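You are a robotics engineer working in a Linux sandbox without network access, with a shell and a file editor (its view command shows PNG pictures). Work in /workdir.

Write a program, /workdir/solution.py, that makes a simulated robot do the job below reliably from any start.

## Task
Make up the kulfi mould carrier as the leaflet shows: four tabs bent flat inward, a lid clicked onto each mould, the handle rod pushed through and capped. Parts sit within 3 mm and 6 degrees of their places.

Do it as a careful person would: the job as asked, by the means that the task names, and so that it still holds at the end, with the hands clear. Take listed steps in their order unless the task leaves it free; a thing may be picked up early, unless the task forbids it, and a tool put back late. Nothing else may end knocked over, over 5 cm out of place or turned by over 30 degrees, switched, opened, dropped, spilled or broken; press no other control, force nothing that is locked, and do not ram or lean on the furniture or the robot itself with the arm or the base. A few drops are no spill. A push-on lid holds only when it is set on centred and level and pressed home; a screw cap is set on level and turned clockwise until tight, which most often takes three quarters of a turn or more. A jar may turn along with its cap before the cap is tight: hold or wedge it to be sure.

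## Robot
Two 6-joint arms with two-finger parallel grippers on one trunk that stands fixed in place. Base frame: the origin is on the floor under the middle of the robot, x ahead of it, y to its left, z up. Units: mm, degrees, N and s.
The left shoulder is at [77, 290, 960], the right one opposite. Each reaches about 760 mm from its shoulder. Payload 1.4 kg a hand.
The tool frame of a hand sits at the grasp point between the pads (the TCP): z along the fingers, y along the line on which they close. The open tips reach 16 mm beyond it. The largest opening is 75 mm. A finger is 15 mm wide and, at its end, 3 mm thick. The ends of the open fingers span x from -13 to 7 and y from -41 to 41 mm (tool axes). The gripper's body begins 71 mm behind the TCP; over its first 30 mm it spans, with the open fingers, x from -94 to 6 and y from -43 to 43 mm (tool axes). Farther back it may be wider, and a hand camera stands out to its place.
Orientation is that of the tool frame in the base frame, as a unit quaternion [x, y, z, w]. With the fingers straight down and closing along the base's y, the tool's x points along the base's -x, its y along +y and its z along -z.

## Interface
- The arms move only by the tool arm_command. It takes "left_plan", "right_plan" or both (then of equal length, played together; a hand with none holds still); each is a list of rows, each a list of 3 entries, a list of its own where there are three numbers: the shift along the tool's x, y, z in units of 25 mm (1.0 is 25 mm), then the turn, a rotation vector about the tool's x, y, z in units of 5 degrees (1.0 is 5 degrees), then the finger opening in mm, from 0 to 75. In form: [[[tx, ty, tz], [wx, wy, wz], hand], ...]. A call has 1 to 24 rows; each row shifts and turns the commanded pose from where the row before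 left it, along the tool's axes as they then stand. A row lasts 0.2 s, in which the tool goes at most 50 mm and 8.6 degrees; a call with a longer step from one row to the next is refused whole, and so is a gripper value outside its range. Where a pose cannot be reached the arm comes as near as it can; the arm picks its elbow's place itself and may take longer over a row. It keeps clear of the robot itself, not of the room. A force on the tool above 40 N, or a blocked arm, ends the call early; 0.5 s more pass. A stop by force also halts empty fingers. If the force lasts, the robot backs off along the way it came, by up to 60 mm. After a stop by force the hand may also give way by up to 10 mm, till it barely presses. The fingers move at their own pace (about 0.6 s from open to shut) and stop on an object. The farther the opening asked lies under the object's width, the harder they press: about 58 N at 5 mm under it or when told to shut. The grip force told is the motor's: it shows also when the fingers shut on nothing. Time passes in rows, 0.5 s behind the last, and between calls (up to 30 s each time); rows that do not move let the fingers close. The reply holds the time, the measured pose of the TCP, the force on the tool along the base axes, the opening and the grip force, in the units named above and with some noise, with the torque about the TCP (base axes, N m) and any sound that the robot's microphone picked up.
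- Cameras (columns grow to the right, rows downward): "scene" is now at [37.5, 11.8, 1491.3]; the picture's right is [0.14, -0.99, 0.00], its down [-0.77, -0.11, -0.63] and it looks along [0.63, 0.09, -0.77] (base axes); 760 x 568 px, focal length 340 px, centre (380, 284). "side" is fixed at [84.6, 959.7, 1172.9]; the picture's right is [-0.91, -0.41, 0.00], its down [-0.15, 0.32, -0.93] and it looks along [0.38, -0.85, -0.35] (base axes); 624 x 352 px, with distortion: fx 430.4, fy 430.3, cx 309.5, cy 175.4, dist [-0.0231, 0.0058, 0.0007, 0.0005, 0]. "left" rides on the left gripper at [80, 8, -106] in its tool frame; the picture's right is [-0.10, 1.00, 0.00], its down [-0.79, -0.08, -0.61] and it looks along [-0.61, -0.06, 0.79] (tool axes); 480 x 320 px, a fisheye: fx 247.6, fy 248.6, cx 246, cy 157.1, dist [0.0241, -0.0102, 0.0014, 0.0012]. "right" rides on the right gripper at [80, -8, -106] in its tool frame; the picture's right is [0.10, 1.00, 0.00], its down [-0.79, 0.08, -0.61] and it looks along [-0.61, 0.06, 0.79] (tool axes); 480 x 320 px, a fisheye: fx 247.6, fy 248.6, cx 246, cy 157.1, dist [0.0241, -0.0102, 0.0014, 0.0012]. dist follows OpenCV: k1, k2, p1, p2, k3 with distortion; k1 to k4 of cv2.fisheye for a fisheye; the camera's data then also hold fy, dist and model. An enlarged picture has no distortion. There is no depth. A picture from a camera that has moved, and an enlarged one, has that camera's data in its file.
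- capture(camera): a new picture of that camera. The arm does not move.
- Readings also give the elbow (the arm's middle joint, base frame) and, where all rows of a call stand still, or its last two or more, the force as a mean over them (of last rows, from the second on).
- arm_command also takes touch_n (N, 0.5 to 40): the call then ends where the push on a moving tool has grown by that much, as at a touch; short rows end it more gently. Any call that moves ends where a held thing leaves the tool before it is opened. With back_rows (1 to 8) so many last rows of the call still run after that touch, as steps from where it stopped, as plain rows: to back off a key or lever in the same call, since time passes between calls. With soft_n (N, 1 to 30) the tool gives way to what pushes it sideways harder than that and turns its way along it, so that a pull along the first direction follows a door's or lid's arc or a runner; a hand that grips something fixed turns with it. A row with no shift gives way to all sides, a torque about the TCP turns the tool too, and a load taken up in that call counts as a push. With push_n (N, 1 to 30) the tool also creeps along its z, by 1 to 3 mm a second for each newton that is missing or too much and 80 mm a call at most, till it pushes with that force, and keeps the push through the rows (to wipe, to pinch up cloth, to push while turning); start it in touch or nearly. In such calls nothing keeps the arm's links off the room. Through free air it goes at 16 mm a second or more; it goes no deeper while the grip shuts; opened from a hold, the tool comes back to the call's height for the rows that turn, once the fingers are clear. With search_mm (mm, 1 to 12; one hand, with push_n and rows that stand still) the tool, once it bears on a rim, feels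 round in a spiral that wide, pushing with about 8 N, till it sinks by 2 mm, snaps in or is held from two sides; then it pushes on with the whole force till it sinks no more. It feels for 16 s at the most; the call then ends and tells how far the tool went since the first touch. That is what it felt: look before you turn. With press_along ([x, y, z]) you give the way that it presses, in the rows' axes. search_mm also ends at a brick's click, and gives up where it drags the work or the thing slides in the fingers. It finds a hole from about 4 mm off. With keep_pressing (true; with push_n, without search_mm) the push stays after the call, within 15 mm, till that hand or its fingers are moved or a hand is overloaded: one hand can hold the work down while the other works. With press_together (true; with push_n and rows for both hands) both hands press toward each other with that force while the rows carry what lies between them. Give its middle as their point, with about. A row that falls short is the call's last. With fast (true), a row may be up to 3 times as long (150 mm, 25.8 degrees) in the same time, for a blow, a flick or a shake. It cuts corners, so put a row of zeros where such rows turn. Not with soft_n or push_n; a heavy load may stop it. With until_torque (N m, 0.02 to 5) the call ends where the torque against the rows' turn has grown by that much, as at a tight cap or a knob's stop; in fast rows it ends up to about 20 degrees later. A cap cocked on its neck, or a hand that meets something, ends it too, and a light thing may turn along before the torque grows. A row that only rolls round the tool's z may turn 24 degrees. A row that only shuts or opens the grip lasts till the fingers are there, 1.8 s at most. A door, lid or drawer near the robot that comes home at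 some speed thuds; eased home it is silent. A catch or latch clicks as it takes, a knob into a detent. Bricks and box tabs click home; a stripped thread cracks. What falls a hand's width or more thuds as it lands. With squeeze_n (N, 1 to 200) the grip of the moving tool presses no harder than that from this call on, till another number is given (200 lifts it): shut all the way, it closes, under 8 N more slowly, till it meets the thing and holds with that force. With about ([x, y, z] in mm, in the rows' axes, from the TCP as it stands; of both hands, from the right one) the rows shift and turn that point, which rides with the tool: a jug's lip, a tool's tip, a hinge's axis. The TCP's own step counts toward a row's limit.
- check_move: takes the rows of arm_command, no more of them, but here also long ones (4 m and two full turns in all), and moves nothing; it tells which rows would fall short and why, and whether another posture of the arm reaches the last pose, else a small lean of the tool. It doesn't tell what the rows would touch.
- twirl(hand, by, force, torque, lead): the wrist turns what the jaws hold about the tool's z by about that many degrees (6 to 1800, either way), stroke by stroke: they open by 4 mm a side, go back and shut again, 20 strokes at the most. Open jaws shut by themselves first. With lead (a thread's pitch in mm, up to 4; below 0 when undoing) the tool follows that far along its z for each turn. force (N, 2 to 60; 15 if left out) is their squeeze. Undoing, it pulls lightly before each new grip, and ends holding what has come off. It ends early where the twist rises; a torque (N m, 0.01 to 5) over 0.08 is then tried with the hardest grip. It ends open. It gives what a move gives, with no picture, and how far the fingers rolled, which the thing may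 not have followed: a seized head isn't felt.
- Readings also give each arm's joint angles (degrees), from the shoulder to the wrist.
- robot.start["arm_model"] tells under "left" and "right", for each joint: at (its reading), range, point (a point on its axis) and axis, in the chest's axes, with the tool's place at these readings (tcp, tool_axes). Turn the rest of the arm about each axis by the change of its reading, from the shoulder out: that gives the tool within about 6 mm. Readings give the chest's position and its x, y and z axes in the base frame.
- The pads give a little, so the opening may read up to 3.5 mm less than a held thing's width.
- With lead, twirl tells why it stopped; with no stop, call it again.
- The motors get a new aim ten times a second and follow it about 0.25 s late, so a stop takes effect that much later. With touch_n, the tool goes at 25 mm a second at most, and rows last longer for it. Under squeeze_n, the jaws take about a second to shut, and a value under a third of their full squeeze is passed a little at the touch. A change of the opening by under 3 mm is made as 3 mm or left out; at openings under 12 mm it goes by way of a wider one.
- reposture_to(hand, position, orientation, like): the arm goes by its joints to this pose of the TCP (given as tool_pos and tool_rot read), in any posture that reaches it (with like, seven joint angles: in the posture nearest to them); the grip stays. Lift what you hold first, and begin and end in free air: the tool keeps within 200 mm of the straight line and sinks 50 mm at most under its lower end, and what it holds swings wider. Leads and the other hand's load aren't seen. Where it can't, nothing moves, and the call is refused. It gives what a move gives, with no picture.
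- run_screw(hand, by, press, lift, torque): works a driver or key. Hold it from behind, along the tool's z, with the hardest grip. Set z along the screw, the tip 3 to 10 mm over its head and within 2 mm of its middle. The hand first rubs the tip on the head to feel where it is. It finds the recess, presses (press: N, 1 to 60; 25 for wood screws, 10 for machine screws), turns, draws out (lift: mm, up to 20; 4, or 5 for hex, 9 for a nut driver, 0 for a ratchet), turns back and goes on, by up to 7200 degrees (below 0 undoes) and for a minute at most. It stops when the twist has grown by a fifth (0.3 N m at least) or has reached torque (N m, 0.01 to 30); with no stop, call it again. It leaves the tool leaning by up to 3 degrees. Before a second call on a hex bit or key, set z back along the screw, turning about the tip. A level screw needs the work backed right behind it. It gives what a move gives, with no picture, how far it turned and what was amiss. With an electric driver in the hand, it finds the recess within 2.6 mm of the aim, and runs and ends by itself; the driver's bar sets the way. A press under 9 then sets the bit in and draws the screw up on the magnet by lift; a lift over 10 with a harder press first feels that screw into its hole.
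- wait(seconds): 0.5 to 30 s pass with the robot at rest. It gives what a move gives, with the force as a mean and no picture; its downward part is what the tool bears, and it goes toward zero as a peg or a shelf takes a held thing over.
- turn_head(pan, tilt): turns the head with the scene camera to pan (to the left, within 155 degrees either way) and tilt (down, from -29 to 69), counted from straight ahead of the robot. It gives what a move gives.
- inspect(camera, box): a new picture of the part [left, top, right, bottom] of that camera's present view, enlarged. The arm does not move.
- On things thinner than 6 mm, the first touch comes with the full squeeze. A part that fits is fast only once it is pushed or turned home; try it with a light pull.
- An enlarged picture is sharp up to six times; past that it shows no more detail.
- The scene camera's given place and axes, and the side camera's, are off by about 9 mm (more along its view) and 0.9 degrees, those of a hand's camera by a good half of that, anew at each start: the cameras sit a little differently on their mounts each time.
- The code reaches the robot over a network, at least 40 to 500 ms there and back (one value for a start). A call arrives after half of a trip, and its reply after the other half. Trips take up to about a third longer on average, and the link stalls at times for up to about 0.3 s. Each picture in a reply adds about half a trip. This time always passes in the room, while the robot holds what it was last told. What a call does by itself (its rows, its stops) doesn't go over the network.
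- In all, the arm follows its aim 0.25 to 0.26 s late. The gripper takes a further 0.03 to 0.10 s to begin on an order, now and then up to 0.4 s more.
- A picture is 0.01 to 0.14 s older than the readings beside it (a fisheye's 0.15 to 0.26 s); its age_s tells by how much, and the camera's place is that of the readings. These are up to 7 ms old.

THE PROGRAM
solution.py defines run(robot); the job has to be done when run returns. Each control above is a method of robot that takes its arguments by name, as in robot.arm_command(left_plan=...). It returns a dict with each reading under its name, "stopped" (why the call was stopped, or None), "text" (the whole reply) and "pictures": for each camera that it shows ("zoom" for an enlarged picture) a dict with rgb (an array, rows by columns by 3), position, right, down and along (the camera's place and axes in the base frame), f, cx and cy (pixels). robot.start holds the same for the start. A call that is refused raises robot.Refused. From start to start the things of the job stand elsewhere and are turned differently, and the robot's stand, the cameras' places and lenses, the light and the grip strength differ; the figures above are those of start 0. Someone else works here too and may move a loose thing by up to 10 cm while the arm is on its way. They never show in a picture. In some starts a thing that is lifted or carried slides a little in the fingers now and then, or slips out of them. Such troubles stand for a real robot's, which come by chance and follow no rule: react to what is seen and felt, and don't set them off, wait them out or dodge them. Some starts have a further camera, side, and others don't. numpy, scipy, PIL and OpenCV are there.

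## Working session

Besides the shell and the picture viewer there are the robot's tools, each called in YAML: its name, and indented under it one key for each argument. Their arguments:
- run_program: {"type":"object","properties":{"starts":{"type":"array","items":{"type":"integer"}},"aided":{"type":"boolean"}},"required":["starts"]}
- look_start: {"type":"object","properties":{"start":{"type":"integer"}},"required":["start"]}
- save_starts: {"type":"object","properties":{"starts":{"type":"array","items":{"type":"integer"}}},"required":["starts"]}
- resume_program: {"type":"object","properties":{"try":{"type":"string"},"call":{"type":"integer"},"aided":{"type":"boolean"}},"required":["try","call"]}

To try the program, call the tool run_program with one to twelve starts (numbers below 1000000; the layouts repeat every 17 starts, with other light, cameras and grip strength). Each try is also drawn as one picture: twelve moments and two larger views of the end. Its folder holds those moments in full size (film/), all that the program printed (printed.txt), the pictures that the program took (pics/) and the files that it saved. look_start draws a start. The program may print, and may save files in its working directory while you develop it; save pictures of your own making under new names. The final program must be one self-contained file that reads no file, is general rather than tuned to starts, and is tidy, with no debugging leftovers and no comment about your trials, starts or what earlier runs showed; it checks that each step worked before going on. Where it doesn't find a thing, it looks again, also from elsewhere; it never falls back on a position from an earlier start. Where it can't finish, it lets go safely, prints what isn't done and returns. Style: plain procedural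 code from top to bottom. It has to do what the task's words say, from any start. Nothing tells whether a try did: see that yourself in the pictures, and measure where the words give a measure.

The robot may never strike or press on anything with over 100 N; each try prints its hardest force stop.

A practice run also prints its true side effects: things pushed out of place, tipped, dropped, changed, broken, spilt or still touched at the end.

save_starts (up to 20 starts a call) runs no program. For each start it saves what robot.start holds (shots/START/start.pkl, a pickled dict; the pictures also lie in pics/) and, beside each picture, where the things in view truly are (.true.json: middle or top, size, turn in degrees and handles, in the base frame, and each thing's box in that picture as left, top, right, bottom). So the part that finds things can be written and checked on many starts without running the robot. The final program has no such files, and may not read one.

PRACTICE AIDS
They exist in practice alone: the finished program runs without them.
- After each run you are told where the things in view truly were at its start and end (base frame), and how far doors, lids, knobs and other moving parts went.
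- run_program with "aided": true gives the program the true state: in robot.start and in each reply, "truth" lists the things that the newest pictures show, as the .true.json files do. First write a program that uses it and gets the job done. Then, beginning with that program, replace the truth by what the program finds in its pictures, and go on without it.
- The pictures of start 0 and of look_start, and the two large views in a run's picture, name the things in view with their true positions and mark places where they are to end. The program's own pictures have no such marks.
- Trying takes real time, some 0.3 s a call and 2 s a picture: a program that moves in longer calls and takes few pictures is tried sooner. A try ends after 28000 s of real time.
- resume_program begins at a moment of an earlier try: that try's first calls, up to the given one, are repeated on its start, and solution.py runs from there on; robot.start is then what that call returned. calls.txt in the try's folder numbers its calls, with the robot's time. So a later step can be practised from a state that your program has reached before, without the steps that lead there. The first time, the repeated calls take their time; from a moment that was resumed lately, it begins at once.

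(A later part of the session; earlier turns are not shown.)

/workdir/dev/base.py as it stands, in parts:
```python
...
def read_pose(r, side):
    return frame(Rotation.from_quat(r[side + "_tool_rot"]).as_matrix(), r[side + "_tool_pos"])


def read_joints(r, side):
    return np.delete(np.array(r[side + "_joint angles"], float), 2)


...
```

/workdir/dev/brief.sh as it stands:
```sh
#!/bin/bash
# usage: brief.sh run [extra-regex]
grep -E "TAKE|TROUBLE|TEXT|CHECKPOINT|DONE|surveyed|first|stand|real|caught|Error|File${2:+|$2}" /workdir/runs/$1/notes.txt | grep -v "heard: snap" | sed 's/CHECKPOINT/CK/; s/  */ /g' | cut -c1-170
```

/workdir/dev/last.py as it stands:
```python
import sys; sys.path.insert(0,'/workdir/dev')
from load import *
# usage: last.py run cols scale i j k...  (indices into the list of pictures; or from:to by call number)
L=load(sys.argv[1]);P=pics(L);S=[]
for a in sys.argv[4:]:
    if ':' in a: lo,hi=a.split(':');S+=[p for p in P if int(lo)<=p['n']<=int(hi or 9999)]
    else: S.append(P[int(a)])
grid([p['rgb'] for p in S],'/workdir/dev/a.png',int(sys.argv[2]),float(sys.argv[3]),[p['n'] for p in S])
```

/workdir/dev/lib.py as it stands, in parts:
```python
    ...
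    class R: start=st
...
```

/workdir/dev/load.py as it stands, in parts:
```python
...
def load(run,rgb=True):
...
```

run_program:
  starts: [30,21,23,33]

```text
start 30: the program ran to its end; ended at 968 s after 587 calls; force stops 0; side effects: none; picture: runs/027_start30/film.png
truly, at the start (base frame, mm): carrier pan middle [495.0, 205.0, 786.0], turned -92.0 degrees; hole plate middle [549.0, 505.0, 824.0], turned 90.0 degrees; kulfi mould middle [376.0, 194.0, 803.0], turned -130.0 degrees; kulfi mould middle [669.0, -54.0, 803.0], turned 125.0 degrees; kulfi mould middle [600.0, 68.0, 803.0], turned 111.0 degrees; kulfi mould middle [381.0, 126.0, 803.0], turned 162.0 degrees; kulfi mould middle [591.0, -226.0, 803.0], turned 101.0 degrees; kulfi mould middle [673.0, -224.0, 803.0], turned -95.0 degrees; handle rod middle [416.0, 464.0, 780.0], turned 180.0 degrees; mould lid middle [416.0, -121.0, 766.0], turned -5.0 degrees; mould lid middle [465.0, -208.0, 766.0], turned -7.0 degrees; mould lid middle [404.0, 2.0, 766.0], turned 172.0 degrees; mould lid middle [360.0, 298.0, 766.0], turned 94.0 degrees; mould lid middle [711.0, 81.0, 766.0], turned 168.0 degrees; mould lid middle [390.0, -220.0, 766.0], turned -64.0 degrees; rod cap middle [352.0, 522.0, 768.0], turned -102.0 degrees
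truly, at the end (base frame, mm): carrier pan middle [400.0, 83.0, 786.0], turned -91.0 degrees; hole plate middle [398.0, 82.0, 858.0], turned 89.0 degrees; kulfi mould middle [368.0, 140.0, 805.0], turned -140.0 degrees; kulfi mould middle [366.0, 25.0, 806.0], turned 142.0 degrees; kulfi mould middle [429.0, 23.0, 806.0], turned 80.0 degrees; kulfi mould middle [432.0, 141.0, 805.0], turned 142.0 degrees; kulfi mould middle [429.0, 82.0, 805.0], turned 131.0 degrees; kulfi mould middle [366.0, 82.0, 805.0], turned -55.0 degrees; handle rod middle [416.0, 464.0, 780.0], turned 180.0 degrees; mould lid middle [366.0, 82.0, 845.0], turned 13.0 degrees; mould lid middle [429.0, 82.0, 845.0], turned 36.0 degrees; mould lid middle [368.0, 140.0, 845.0], turned 178.0 degrees; mould lid middle [432.0, 141.0, 845.0], turned 53.0 degrees; mould lid middle [711.0, 81.0, 766.0], turned 168.0 degrees; mould lid middle [429.0, 23.0, 845.0], turned -34.0 degrees; rod cap middle [352.0, 522.0, 768.0], turned -102.0 degrees
Taking stock, because no way to move a lid to the carrier.
Taking stock, because no way to move a lid to the carrier.
Taking stock, because no way to move a lid to the carrier.
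Taking stock, because no way to move a lid to the carrier.
Taking stock, because no way to move a lid to the carrier.
Taking stock, because no way to move a lid to the carrier.
Taking stock, because no way to move a lid to the carrier.
Taking stock, because no way to move a lid to the carrier.
Taking stock, because no way to move a lid to the carrier.
Taking stock, because no way to move a lid to the carrier.
Taking stock, because no way to move a lid to the carrier.
Taking stock, because no way to move a lid to the carrier.
Taking stock, because no way to move a lid to the carrier.
Taking stock, because no way to move a lid to the carrier.
Taking stock, because no way to move a lid to the carrier.
Taking stock, because no way to move a lid to the carrier.
Not done: lids clicked on (5 of 6); rod through the eyes (0 of 1); cap clicked on (0 of 1).

start 21: the program ran to its end; ended at 1131 s after 621 calls; force stops 1, the hardest at 40 N; side effects: none; picture: runs/027_start21/film.png
truly, at the start (base frame, mm): carrier pan middle [500.0, 47.0, 786.0], turned 94.0 degrees; hole plate middle [528.0, 375.0, 824.0], turned -100.0 degrees; kulfi mould middle [685.0, -301.0, 803.0], turned -147.0 degrees; kulfi mould middle [618.0, -84.0, 803.0], turned 102.0 degrees; kulfi mould middle [689.0, -202.0, 803.0], turned 84.0 degrees; kulfi mould middle [553.0, -163.0, 809.0], turned -90.0 degrees; kulfi mould middle [630.0, -394.0, 803.0], turned 36.0 degrees; kulfi mould middle [390.0, -242.0, 803.0], turned 68.0 degrees; handle rod middle [404.0, 321.0, 780.0], turned -177.0 degrees; mould lid middle [466.0, -227.0, 766.0], turned 114.0 degrees; mould lid middle [405.0, -123.0, 766.0], turned 105.0 degrees; mould lid middle [416.0, -330.0, 766.0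], turned 172.0 degrees; mould lid middle [479.0, -139.0, 766.0], turned -85.0 degrees; mould lid middle [380.0, -35.0, 766.0], turned -101.0 degrees; mould lid middle [467.0, -402.0, 766.0], turned 167.0 degrees; rod cap middle [388.0, 79.0, 768.0], turned 145.0 degrees
truly, at the end (base frame, mm): carrier pan middle [391.0, 69.0, 786.0], turned 89.0 degrees; hole plate middle [391.0, 68.0, 858.0], turned -91.0 degrees; kulfi mould middle [357.0, 9.0, 805.0], turned -103.0 degrees; kulfi mould middle [424.0, 68.0, 805.0], turned 116.0 degrees; kulfi mould middle [358.0, 68.0, 805.0], turned 124.0 degrees; kulfi mould middle [360.0, 127.0, 805.0], turned -58.0 degrees; kulfi mould middle [423.0, 9.0, 805.0], turned 50.0 degrees; kulfi mould middle [425.0, 126.0, 805.0], turned 110.0 degrees; handle rod middle [390.0, 70.0, 894.0], turned 179.0 degrees; mould lid middle [423.0, 9.0, 845.0], turned 149.0 degrees; mould lid middle [425.0, 126.0, 845.0], turned 123.0 degrees; mould lid middle [424.0, 68.0, 845.0], turned -135.0 degrees; mould lid middle [360.0, 127.0, 845.0], turned -56.0 degrees; mould lid middle [358.0, 68.0, 845.0], turned -97.0 degrees; mould lid middle [357.0, 9.0, 845.0], turned -83.0 degrees; rod cap middle [387.0, -52.0, 894.0], turned 179.0 degrees
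Taking stock, because the cap is not where it was.
Taking stock, because something is in the way of the right hand.
The carrier is made up.

start 23: the program ran to its end; ended at 1164 s after 595 calls; force stops 0; side effects: none; picture: runs/027_start23/film.png
truly, at the start (base frame, mm): carrier pan middle [479.0, 187.0, 786.0], turned 174.0 degrees; hole plate middle [569.0, 512.0, 820.0], turned 92.0 degrees; kulfi mould middle [694.0, -48.0, 803.0], turned -132.0 degrees; kulfi mould middle [685.0, -208.0, 803.0], turned 1.0 degrees; kulfi mould middle [681.0, -147.0, 803.0], turned 5.0 degrees; kulfi mould middle [520.0, 48.0, 803.0], turned 85.0 degrees; kulfi mould middle [389.0, -279.0, 803.0], turned 115.0 degrees; kulfi mould middle [646.0, -267.0, 803.0], turned -98.0 degrees; handle rod middle [432.0, 429.0, 780.0], turned 161.0 degrees; mould lid middle [380.0, 3.0, 766.0], turned 81.0 degrees; mould lid middle [379.0, -150.0, 766.0], turned -72.0 degrees; mould lid middle [461.0, -276.0, 766.0], turned -17.0 degrees; mould lid middle [451.0, -16.0, 766.0], turned 169.0 degrees; mould lid middle [454.0, -112.0, 766.0], turned -97.0 degrees; mould lid middle [472.0, -203.0, 766.0], turned 177.0 degrees; rod cap middle [463.0, 38.0, 768.0], turned 178.0 degrees
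truly, at the end (base frame, mm): carrier pan middle [411.0, 160.0, 786.0], turned -89.0 degrees; hole plate middle [410.0, 158.0, 858.0], turned 91.0 degrees; kulfi mould middle [445.0, 102.0, 805.0], turned -103.0 degrees; kulfi mould middle [379.0, 158.0, 805.0], turned 49.0 degrees; kulfi mould middle [379.0, 102.0, 806.0], turned 23.0 degrees; kulfi mould middle [443.0, 218.0, 805.0], turned 104.0 degrees; kulfi mould middle [443.0, 160.0, 805.0], turned 142.0 degrees; kulfi mould middle [377.0, 218.0, 805.0], turned -38.0 degrees; handle rod middle [410.0, 160.0, 894.0], turned 1.0 degrees; mould lid middle [379.0, 101.0, 845.0], turned 63.0 degrees; mould lid middle [443.0, 218.0, 845.0], turned -42.0 degrees; mould lid middle [445.0, 102.0, 845.0], turned 26.0 degrees; mould lid middle [443.0, 160.0, 845.0], turned 95.0 degrees; mould lid middle [377.0, 218.0, 845.0], turned -64.0 degrees; mould lid middle [379.0, 158.0, 845.0], turned -140.0 degrees; rod cap middle [411.0, 38.0, 894.0], turned -179.0 degrees
Taking stock, because the lid is not where it was.
The carrier is made up.

start 33: the program ran to its end; ended at 1101 s after 572 calls; force stops 0; side effects: none; picture: runs/027_start33/film.png
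truly, at the start (base frame, mm): carrier pan middle [537.0, 57.0, 786.0], turned -90.0 degrees; hole plate middle [555.0, 330.0, 824.0], turned -90.0 degrees; kulfi mould middle [689.0, -279.0, 803.0], turned -143.0 degrees; kulfi mould middle [494.0, -386.0, 803.0], turned -154.0 degrees; kulfi mould middle [472.0, -108.0, 803.0], turned -180.0 degrees; kulfi mould middle [564.0, -93.0, 803.0], turned 146.0 degrees; kulfi mould middle [695.0, -138.0, 803.0], turned -88.0 degrees; kulfi mould middle [398.0, -411.0, 803.0], turned 24.0 degrees; handle rod middle [438.0, 363.0, 780.0], turned 171.0 degrees; mould lid middle [388.0, -138.0, 766.0], turned 177.0 degrees; mould lid middle [386.0, -218.0, 766.0], turned -71.0 degrees; mould lid middle [392.0, -329.0, 766.0], turned -86.0 degrees; mould lid middle [401.0, 56.0, 766.0], turned -146.0 degrees; mould lid middle [481.0, -220.0, 766.0], turned -91.0 degrees; mould lid middle [479.0, -286.0, 766.0], turned -9.0 degrees; rod cap middle [362.0, 337.0, 768.0], turned 128.0 degrees
truly, at the end (base frame, mm): carrier pan middle [387.0, 93.0, 786.0], turned -91.0 degrees; hole plate middle [387.0, 92.0, 858.0], turned -91.0 degrees; kulfi mould middle [354.0, 93.0, 805.0], turned -93.0 degrees; kulfi mould middle [355.0, 152.0, 805.0], turned -90.0 degrees; kulfi mould middle [421.0, 150.0, 805.0], turned -150.0 degrees; kulfi mould middle [420.0, 91.0, 805.0], turned 162.0 degrees; kulfi mould middle [352.0, 34.0, 805.0], turned -62.0 degrees; kulfi mould middle [418.0, 34.0, 806.0], turned 100.0 degrees; handle rod middle [388.0, 93.0, 894.0], turned 180.0 degrees; mould lid middle [421.0, 150.0, 845.0], turned -166.0 degrees; mould lid middle [420.0, 91.0, 845.0], turned -30.0 degrees; mould lid middle [352.0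, 34.0, 845.0], turned -10.0 degrees; mould lid middle [355.0, 152.0, 845.0], turned -129.0 degrees; mould lid middle [418.0, 34.0, 845.0], turned -63.0 degrees; mould lid middle [354.0, 93.0, 845.0], turned 38.0 degrees; rod cap middle [387.0, -29.0, 894.0], turned 180.0 degrees
Not done: tabs bent flat (3 of 4).
```

```bash
cd /workdir/dev; for s in 30 21 23 33; do echo == $s; ./brief.sh 027_start$s | grep -vE "TAKE|CK|surveyed" | uniq -f1 | head -12;  grep -E "felt round|mould caught|sweep|tab seen|\] eye" ../runs/027_start$s/notes.txt | sed 's/  */ /g' | cut -c1-90; done; ls -la --time-style=full-iso ../runs/027_start*/solution.py ../runs/027_start*/printed.txt | cut -c30-
```

```text
== 30
[7] first {}
[494] TROUBLE no way to move a lid to the carrier ['wrapped', 'press_lids', 'next_carry', 'carry_aside']
[587] real 1683.5904948711395 ['lids clicked on (5 of 6)', 'rod through the eyes (0 of 1)', 'cap clicked on (0 of 1)']
[117] sweep 0 [-0.84 0.94 9.67 0.77 0.42 -0.05]
[224] tab seen [0.05 0.02 0.06 0.14 0.28 0.54 0.58]
[224] tab seen [0.05 0. 0.04 0.08 0.17 0.36 0.47]
[224] tab seen [-0.01 0.02 0.09 0.21 0.33 0.49 0.56]
[224] tab seen [0. 0.02 0.08 0.14 0.27 0.48 0.58]
== 21
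[7] first {}
[45] TROUBLE the cap is not where it was ['wrapped', 'place_pan', 'carry_aside', 'take', 'take']
[215] TEXT stopped in row 6 (left hand): the force on the tool passed its limit at 40 N (the readings are from after the stop); the commanded pose is now the measured one
[292] TROUBLE something is in the way of the right hand ['wrapped', 'set_moulds', 'set_mould', 'enter', 'arrive']
[621] real 1975.861806154251 []
[106] sweep 0 [-2.03 1.42 11.15 0.49 0.17 0.08]
[208] tab seen [0.04 0.01 0.05 0.13 0.25 0.51 0.59]
[208] tab seen [ 0.43 0.74 0.27 0.13 -0.02 -0.05 -0.06]
[208] tab seen [0.01 0.03 0.11 0.2 0.38 0.48 0.58]
[208] tab seen [0. 0.03 0.1 0.15 0.27 0.41 0.49]
[218] tab seen [0.02 0.02 0.15 0.41 0.66 0.61 0.37]
[227] tab seen [0.02 0. 0.04 0.07 0.17 0.34 0.47]
[471] felt round [-0.27 -0.7 -2.4 ]
[562] eye [-0.34 9.33 0.73] [-0.5 1.2 -1.5]
[577] eye [-0.17 10.11 -2.07] [-1.9 0.4 0.3]
== 23
[7] first {}
[445] TROUBLE the lid is not where it was ['wrapped', 'press_lids', 'press_lid', 'take', 'take']
[508] TEXT right hand out of reach, approached as far as the arm can: row 9 (row 9: the arm would meet the robot's body; short by 7.0 mm and 1.0 degrees)
[508] TEXT stopped in row 10 (right hand): the arm was blocked; the commanded pose is now the measured one
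[595] real 2020.9034094810486 []
[96] sweep 0 [-2.98 1.43 9.89 0.35 0.86 -0.1 ]
[194] tab seen [0.1 0.01 0. 0. 0.01 0.12 0.38]
[194] tab seen [0.08 0.01 0.01 0.01 0.01 0.08 0.31]
[194] tab seen [0. 0. 0.01 0.02 0.04 0.1 0.34]
[194] tab seen [0.02 0. 0.01 0.01 0.02 0.05 0.21]
[394] felt round [ 0.99 0.68 -0.11]
[418] felt round [-0.86 2.86 -6.38]
[428] felt round [-2.86 3.05 -6.02]
[542] eye [ 0.99 12.19 0.38] [ 1.5 1.6 -0.2]
[557] eye [ 0.91 10.68 0.69] [ 1.8 -0.9 -1.1]
== 33
[7] first {}
[572] real 1919.1152455806732 ['tabs bent flat (3 of 4)']
[79] sweep 0 [-3.04 1.33 11.86 0.4 0.83 0.17]
[182] tab seen [0. 0.02 0.07 0.13 0.2 0.35 0.44]
[182] tab seen [0.01 0.03 0.11 0.2 0.3 0.45 0.53]
[182] tab seen [ 0.44 0.73 0.23 0.1 -0.02 -0.05 -0.06]
[182] tab seen [ 0.09 -0. 0.01 0.11 0.18 0.48 0.64]
[190] tab seen [ 0.38 0.73 0.24 0.11 -0.02 -0.05 -0.06]
[199] tab seen [ 0.41 0.71 0.23 0.1 -0.03 -0.04 -0.06]
[207] tab seen [ 0.43 0.74 0.25 0.1 -0.03 -0.04 -0.06]
[440] felt round [-4.45 -7.03 -6.43]
[503] eye [0.04 9. 1.72] [ 1.1 0.8 -1.2]
[517] eye [-0.04 11.29 1.04] [ 0.3 0.7 -0.7]
40 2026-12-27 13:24:02.493259707 +0000 ../runs/027_start21/printed.txt
07 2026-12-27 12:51:03.964765497 +0000 ../runs/027_start21/solution.py
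75 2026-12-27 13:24:46.483652304 +0000 ../runs/027_start23/printed.txt
07 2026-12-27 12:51:03.194547812 +0000 ../runs/027_start23/solution.py
36 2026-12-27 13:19:10.403794547 +0000 ../runs/027_start30/printed.txt
07 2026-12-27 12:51:04.166683765 +0000 ../runs/027_start30/solution.py
35 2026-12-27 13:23:05.875648627 +0000 ../runs/027_start33/printed.txt
07 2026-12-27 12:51:04.033148222 +0000 ../runs/027_start33/solution.py
```

```bash
cd /workdir/dev
cat > seg.sh <<'E'
#!/bin/bash
# usage: seg.sh run from to
awk -F'[][]' -v a=$2 -v b=$3 '$2>=a && $2<=b' /workdir/runs/$1/notes.txt | sed 's/  */ /g; s/\[ /[/g; s/ \]/]/g' | cut -c1-${4:-170}
E
cat > rows.py <<'E'
from lib import *
L=load(sys.argv[1],False);side=sys.argv[2]
for x in L[int(sys.argv[3]):int(sys.argv[4])+1]:
    if x[1]=='arm_command' and side+'_plan' in x[2]:
        pl=x[2][side+'_plan'];R=read_pose(x[3],side)[:3,:3]
        print(x[0],len(pl),(R@np.sum([r[0] for r in pl],0)*25).round(1),x[3][side+'_tool_pos'],x[3][side+'_force'],x[3][side+'_width'],read_joints(x[3],side) if len(sys.argv)>5 else '')
    else: print(x[0],x[1])
E
chmod +x seg.sh; ./seg.sh 027_start33 135 208 | grep -E "twist|poke|pressed" ; echo; ./seg.sh 027_start21 135 227 | grep -E "twist|poke|pressed"; python last.py 027_start33 2 1 182:182 190:190
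```

```text
[144] twisted [-0.49 2.61 0.9 -0.61 0.52 0.09] [-2. 2.4 0.8]
[147] poke left 8.9 [0. -0. -1.] [-0.97 0.26 -0.]
[154] pressed [1.63 -1.62 -1.84 -0.7 -0.5 0.08] [-1.8 0.1 1.3] False
[155] twist right 6.0 25 50 [0. 0.26 -0.97]
[167] twisted [-2.24 2.66 -0.78 0.03 -0.09 0.54] [0.6 2.7 1.6]
[170] poke left 7.5 [-0. -0. -1.] [0. 1. -0.]
[178] pressed [0.41 -3.26 -1.35 -0.45 -0.27 -0.38] [0.7 -1.8 2.6] False
[182] poke left 8.9 [0. -0. -1.] [-0.97 0.26 -0.]
[187] pressed [1.67 -1.51 -1.71 -0.13 -0.28 0.1] [-5.9 1.3 1.7] False
[190] poke left 8.9 [0. -0. -1.] [-0.97 0.26 -0.]
[196] pressed [1.46 -1.67 -1.37 -0.34 -0.46 0.27] [-0.1 0. 1.5] False
[199] poke left 8.9 [0. -0. -1.] [-0.97 0.26 -0.]
[204] pressed [2.02 -0.78 -0.71 -0.04 -0.28 -0.06] [4.4 -2.5 1.4] False

[136] pressed [0.5 -3.78 -1.09 -0.45 -0.18 0.03] [2.2 -1.1 0.9] False
[137] twist left 3.8 0 38 [0. 0.17 -0.98]
[144] twisted [-1.15 2.08 0.93 0.53 0.56 -0.06] [-2.9 2.2 1.8]
[147] poke left 8.8 [0. -0. -1.] [-0.97 0.26 -0.]
[153] pressed [1.14 -2.88 -2.39 -0.64 -0.23 0.31] [1. -1.2 1.4] False
[154] twist left 6.5 0 50 [0. -0.64 -0.77]
[166] twisted [0.53 -2.76 -0.4 0.15 0.15 -0.28] [-0.3 1. 4.5]
[169] poke right 7.9 [0. 0. -1.] [-0. -1. -0.]
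[179] pressed [0.99 3.85 -0.93 1.24 -0.14 -0.1] [-1.6 -0.5 1.4] False
[180] twist left 7.3 12 50 [0. -0.09 -1.]
[193] twisted [0.39 -1.54 0.64 0.34 -0.23 0.26] [1.1 -1.1 0.7]
[196] poke right 7.8 [0.12 0.12 -0.98] [-0.7 -0.7 -0.17]
[204] pressed [0.85 3.9 0.3 0.85 -0.24 -0.02] [0.2 1.2 1.4] False
[208] poke left 8.8 [0. -0. -1.] [-0.97 0.26 -0.]
[215] pressed [1.12 -7.11 -0.97 -1.34 -0.02 -0.09] [1.2 -0.6 0.7] False
[218] poke left 8.8 [0. -0. -1.] [-0.97 0.26 -0.]
[224] pressed [-0.05 -0.04 -1.22 -0.06 -0.13 -0.13] [-1.9 1.6 0.8] False
```

View /workdir/dev/a.png

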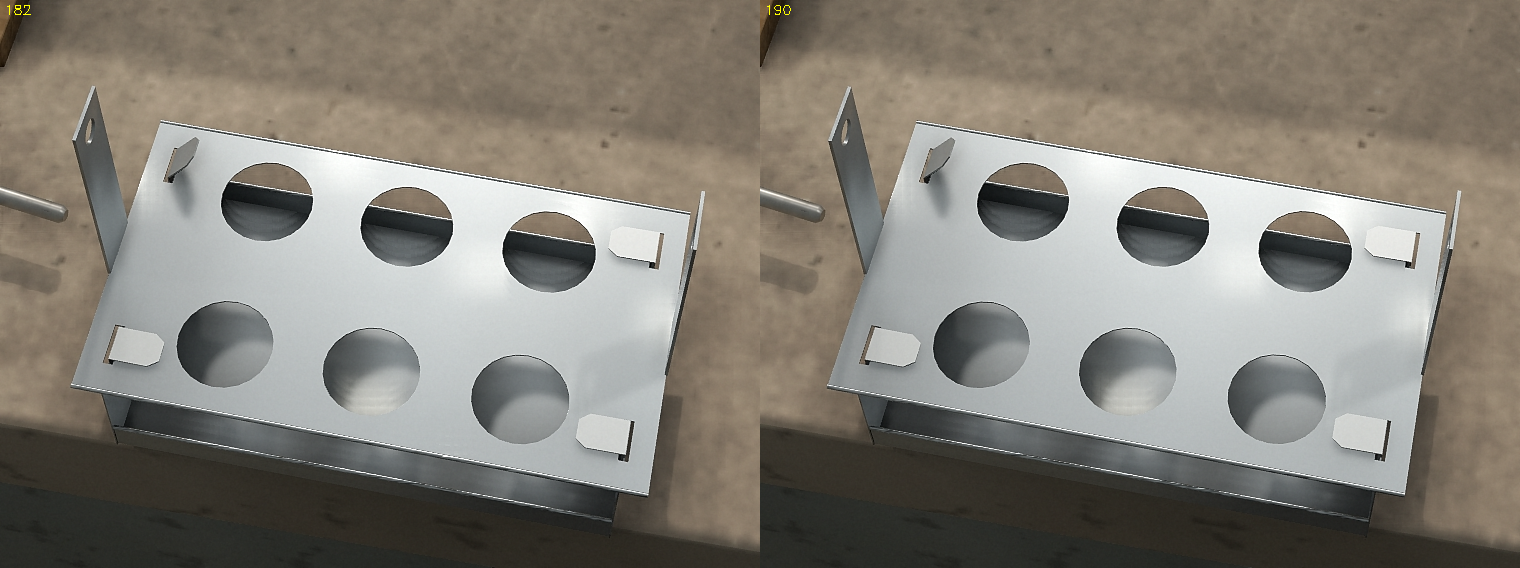

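```bash
cd /workdir; wc -l dev/*.py | tail -60
```

```text
    28 dev/layouts.py
    69 dev/lib.py
    42 dev/load.py
    22 dev/logw.py
   132 dev/main.py
    15 dev/mont.py
     9 dev/ov.py
   353 dev/plan.py
     7 dev/rows.py
   191 dev/see.py
   172 dev/shape.py
   312 dev/steps.py
    12 dev/steps_log.py
    81 dev/survey.py
    24 dev/t1.py
    17 dev/t10.py
    11 dev/t11.py
    30 dev/t12.py
    15 dev/t13.py
    16 dev/t14.py
    12 dev/t15.py
    14 dev/t16.py
    19 dev/t17.py
    15 dev/t18.py
    17 dev/t19.py
    20 dev/t2.py
     7 dev/t20.py
    12 dev/t21.py
    14 dev/t22.py
     9 dev/t23.py
    26 dev/t24.py
    13 dev/t25.py
    14 dev/t26.py
    10 dev/t27.py
     8 dev/t28.py
    14 dev/t29.py
    37 dev/t3.py
    11 dev/t30.py
    26 dev/t31.py
    10 dev/t32.py
    10 dev/t33.py
    14 dev/t34.py
    11 dev/t35.py
    11 dev/t36.py
    14 dev/t37.py
    15 dev/t38.py
    19 dev/t39.py
    33 dev/t4.py
    24 dev/t40.py
    13 dev/t41.py
    18 dev/t42.py
    20 dev/t5.py
    54 dev/t6.py
    11 dev/t7.py
    24 dev/t8.py
    33 dev/t9.py
    30 dev/t9b.py
     8 dev/texts.py
     8 dev/v1.py
  3944 total
```

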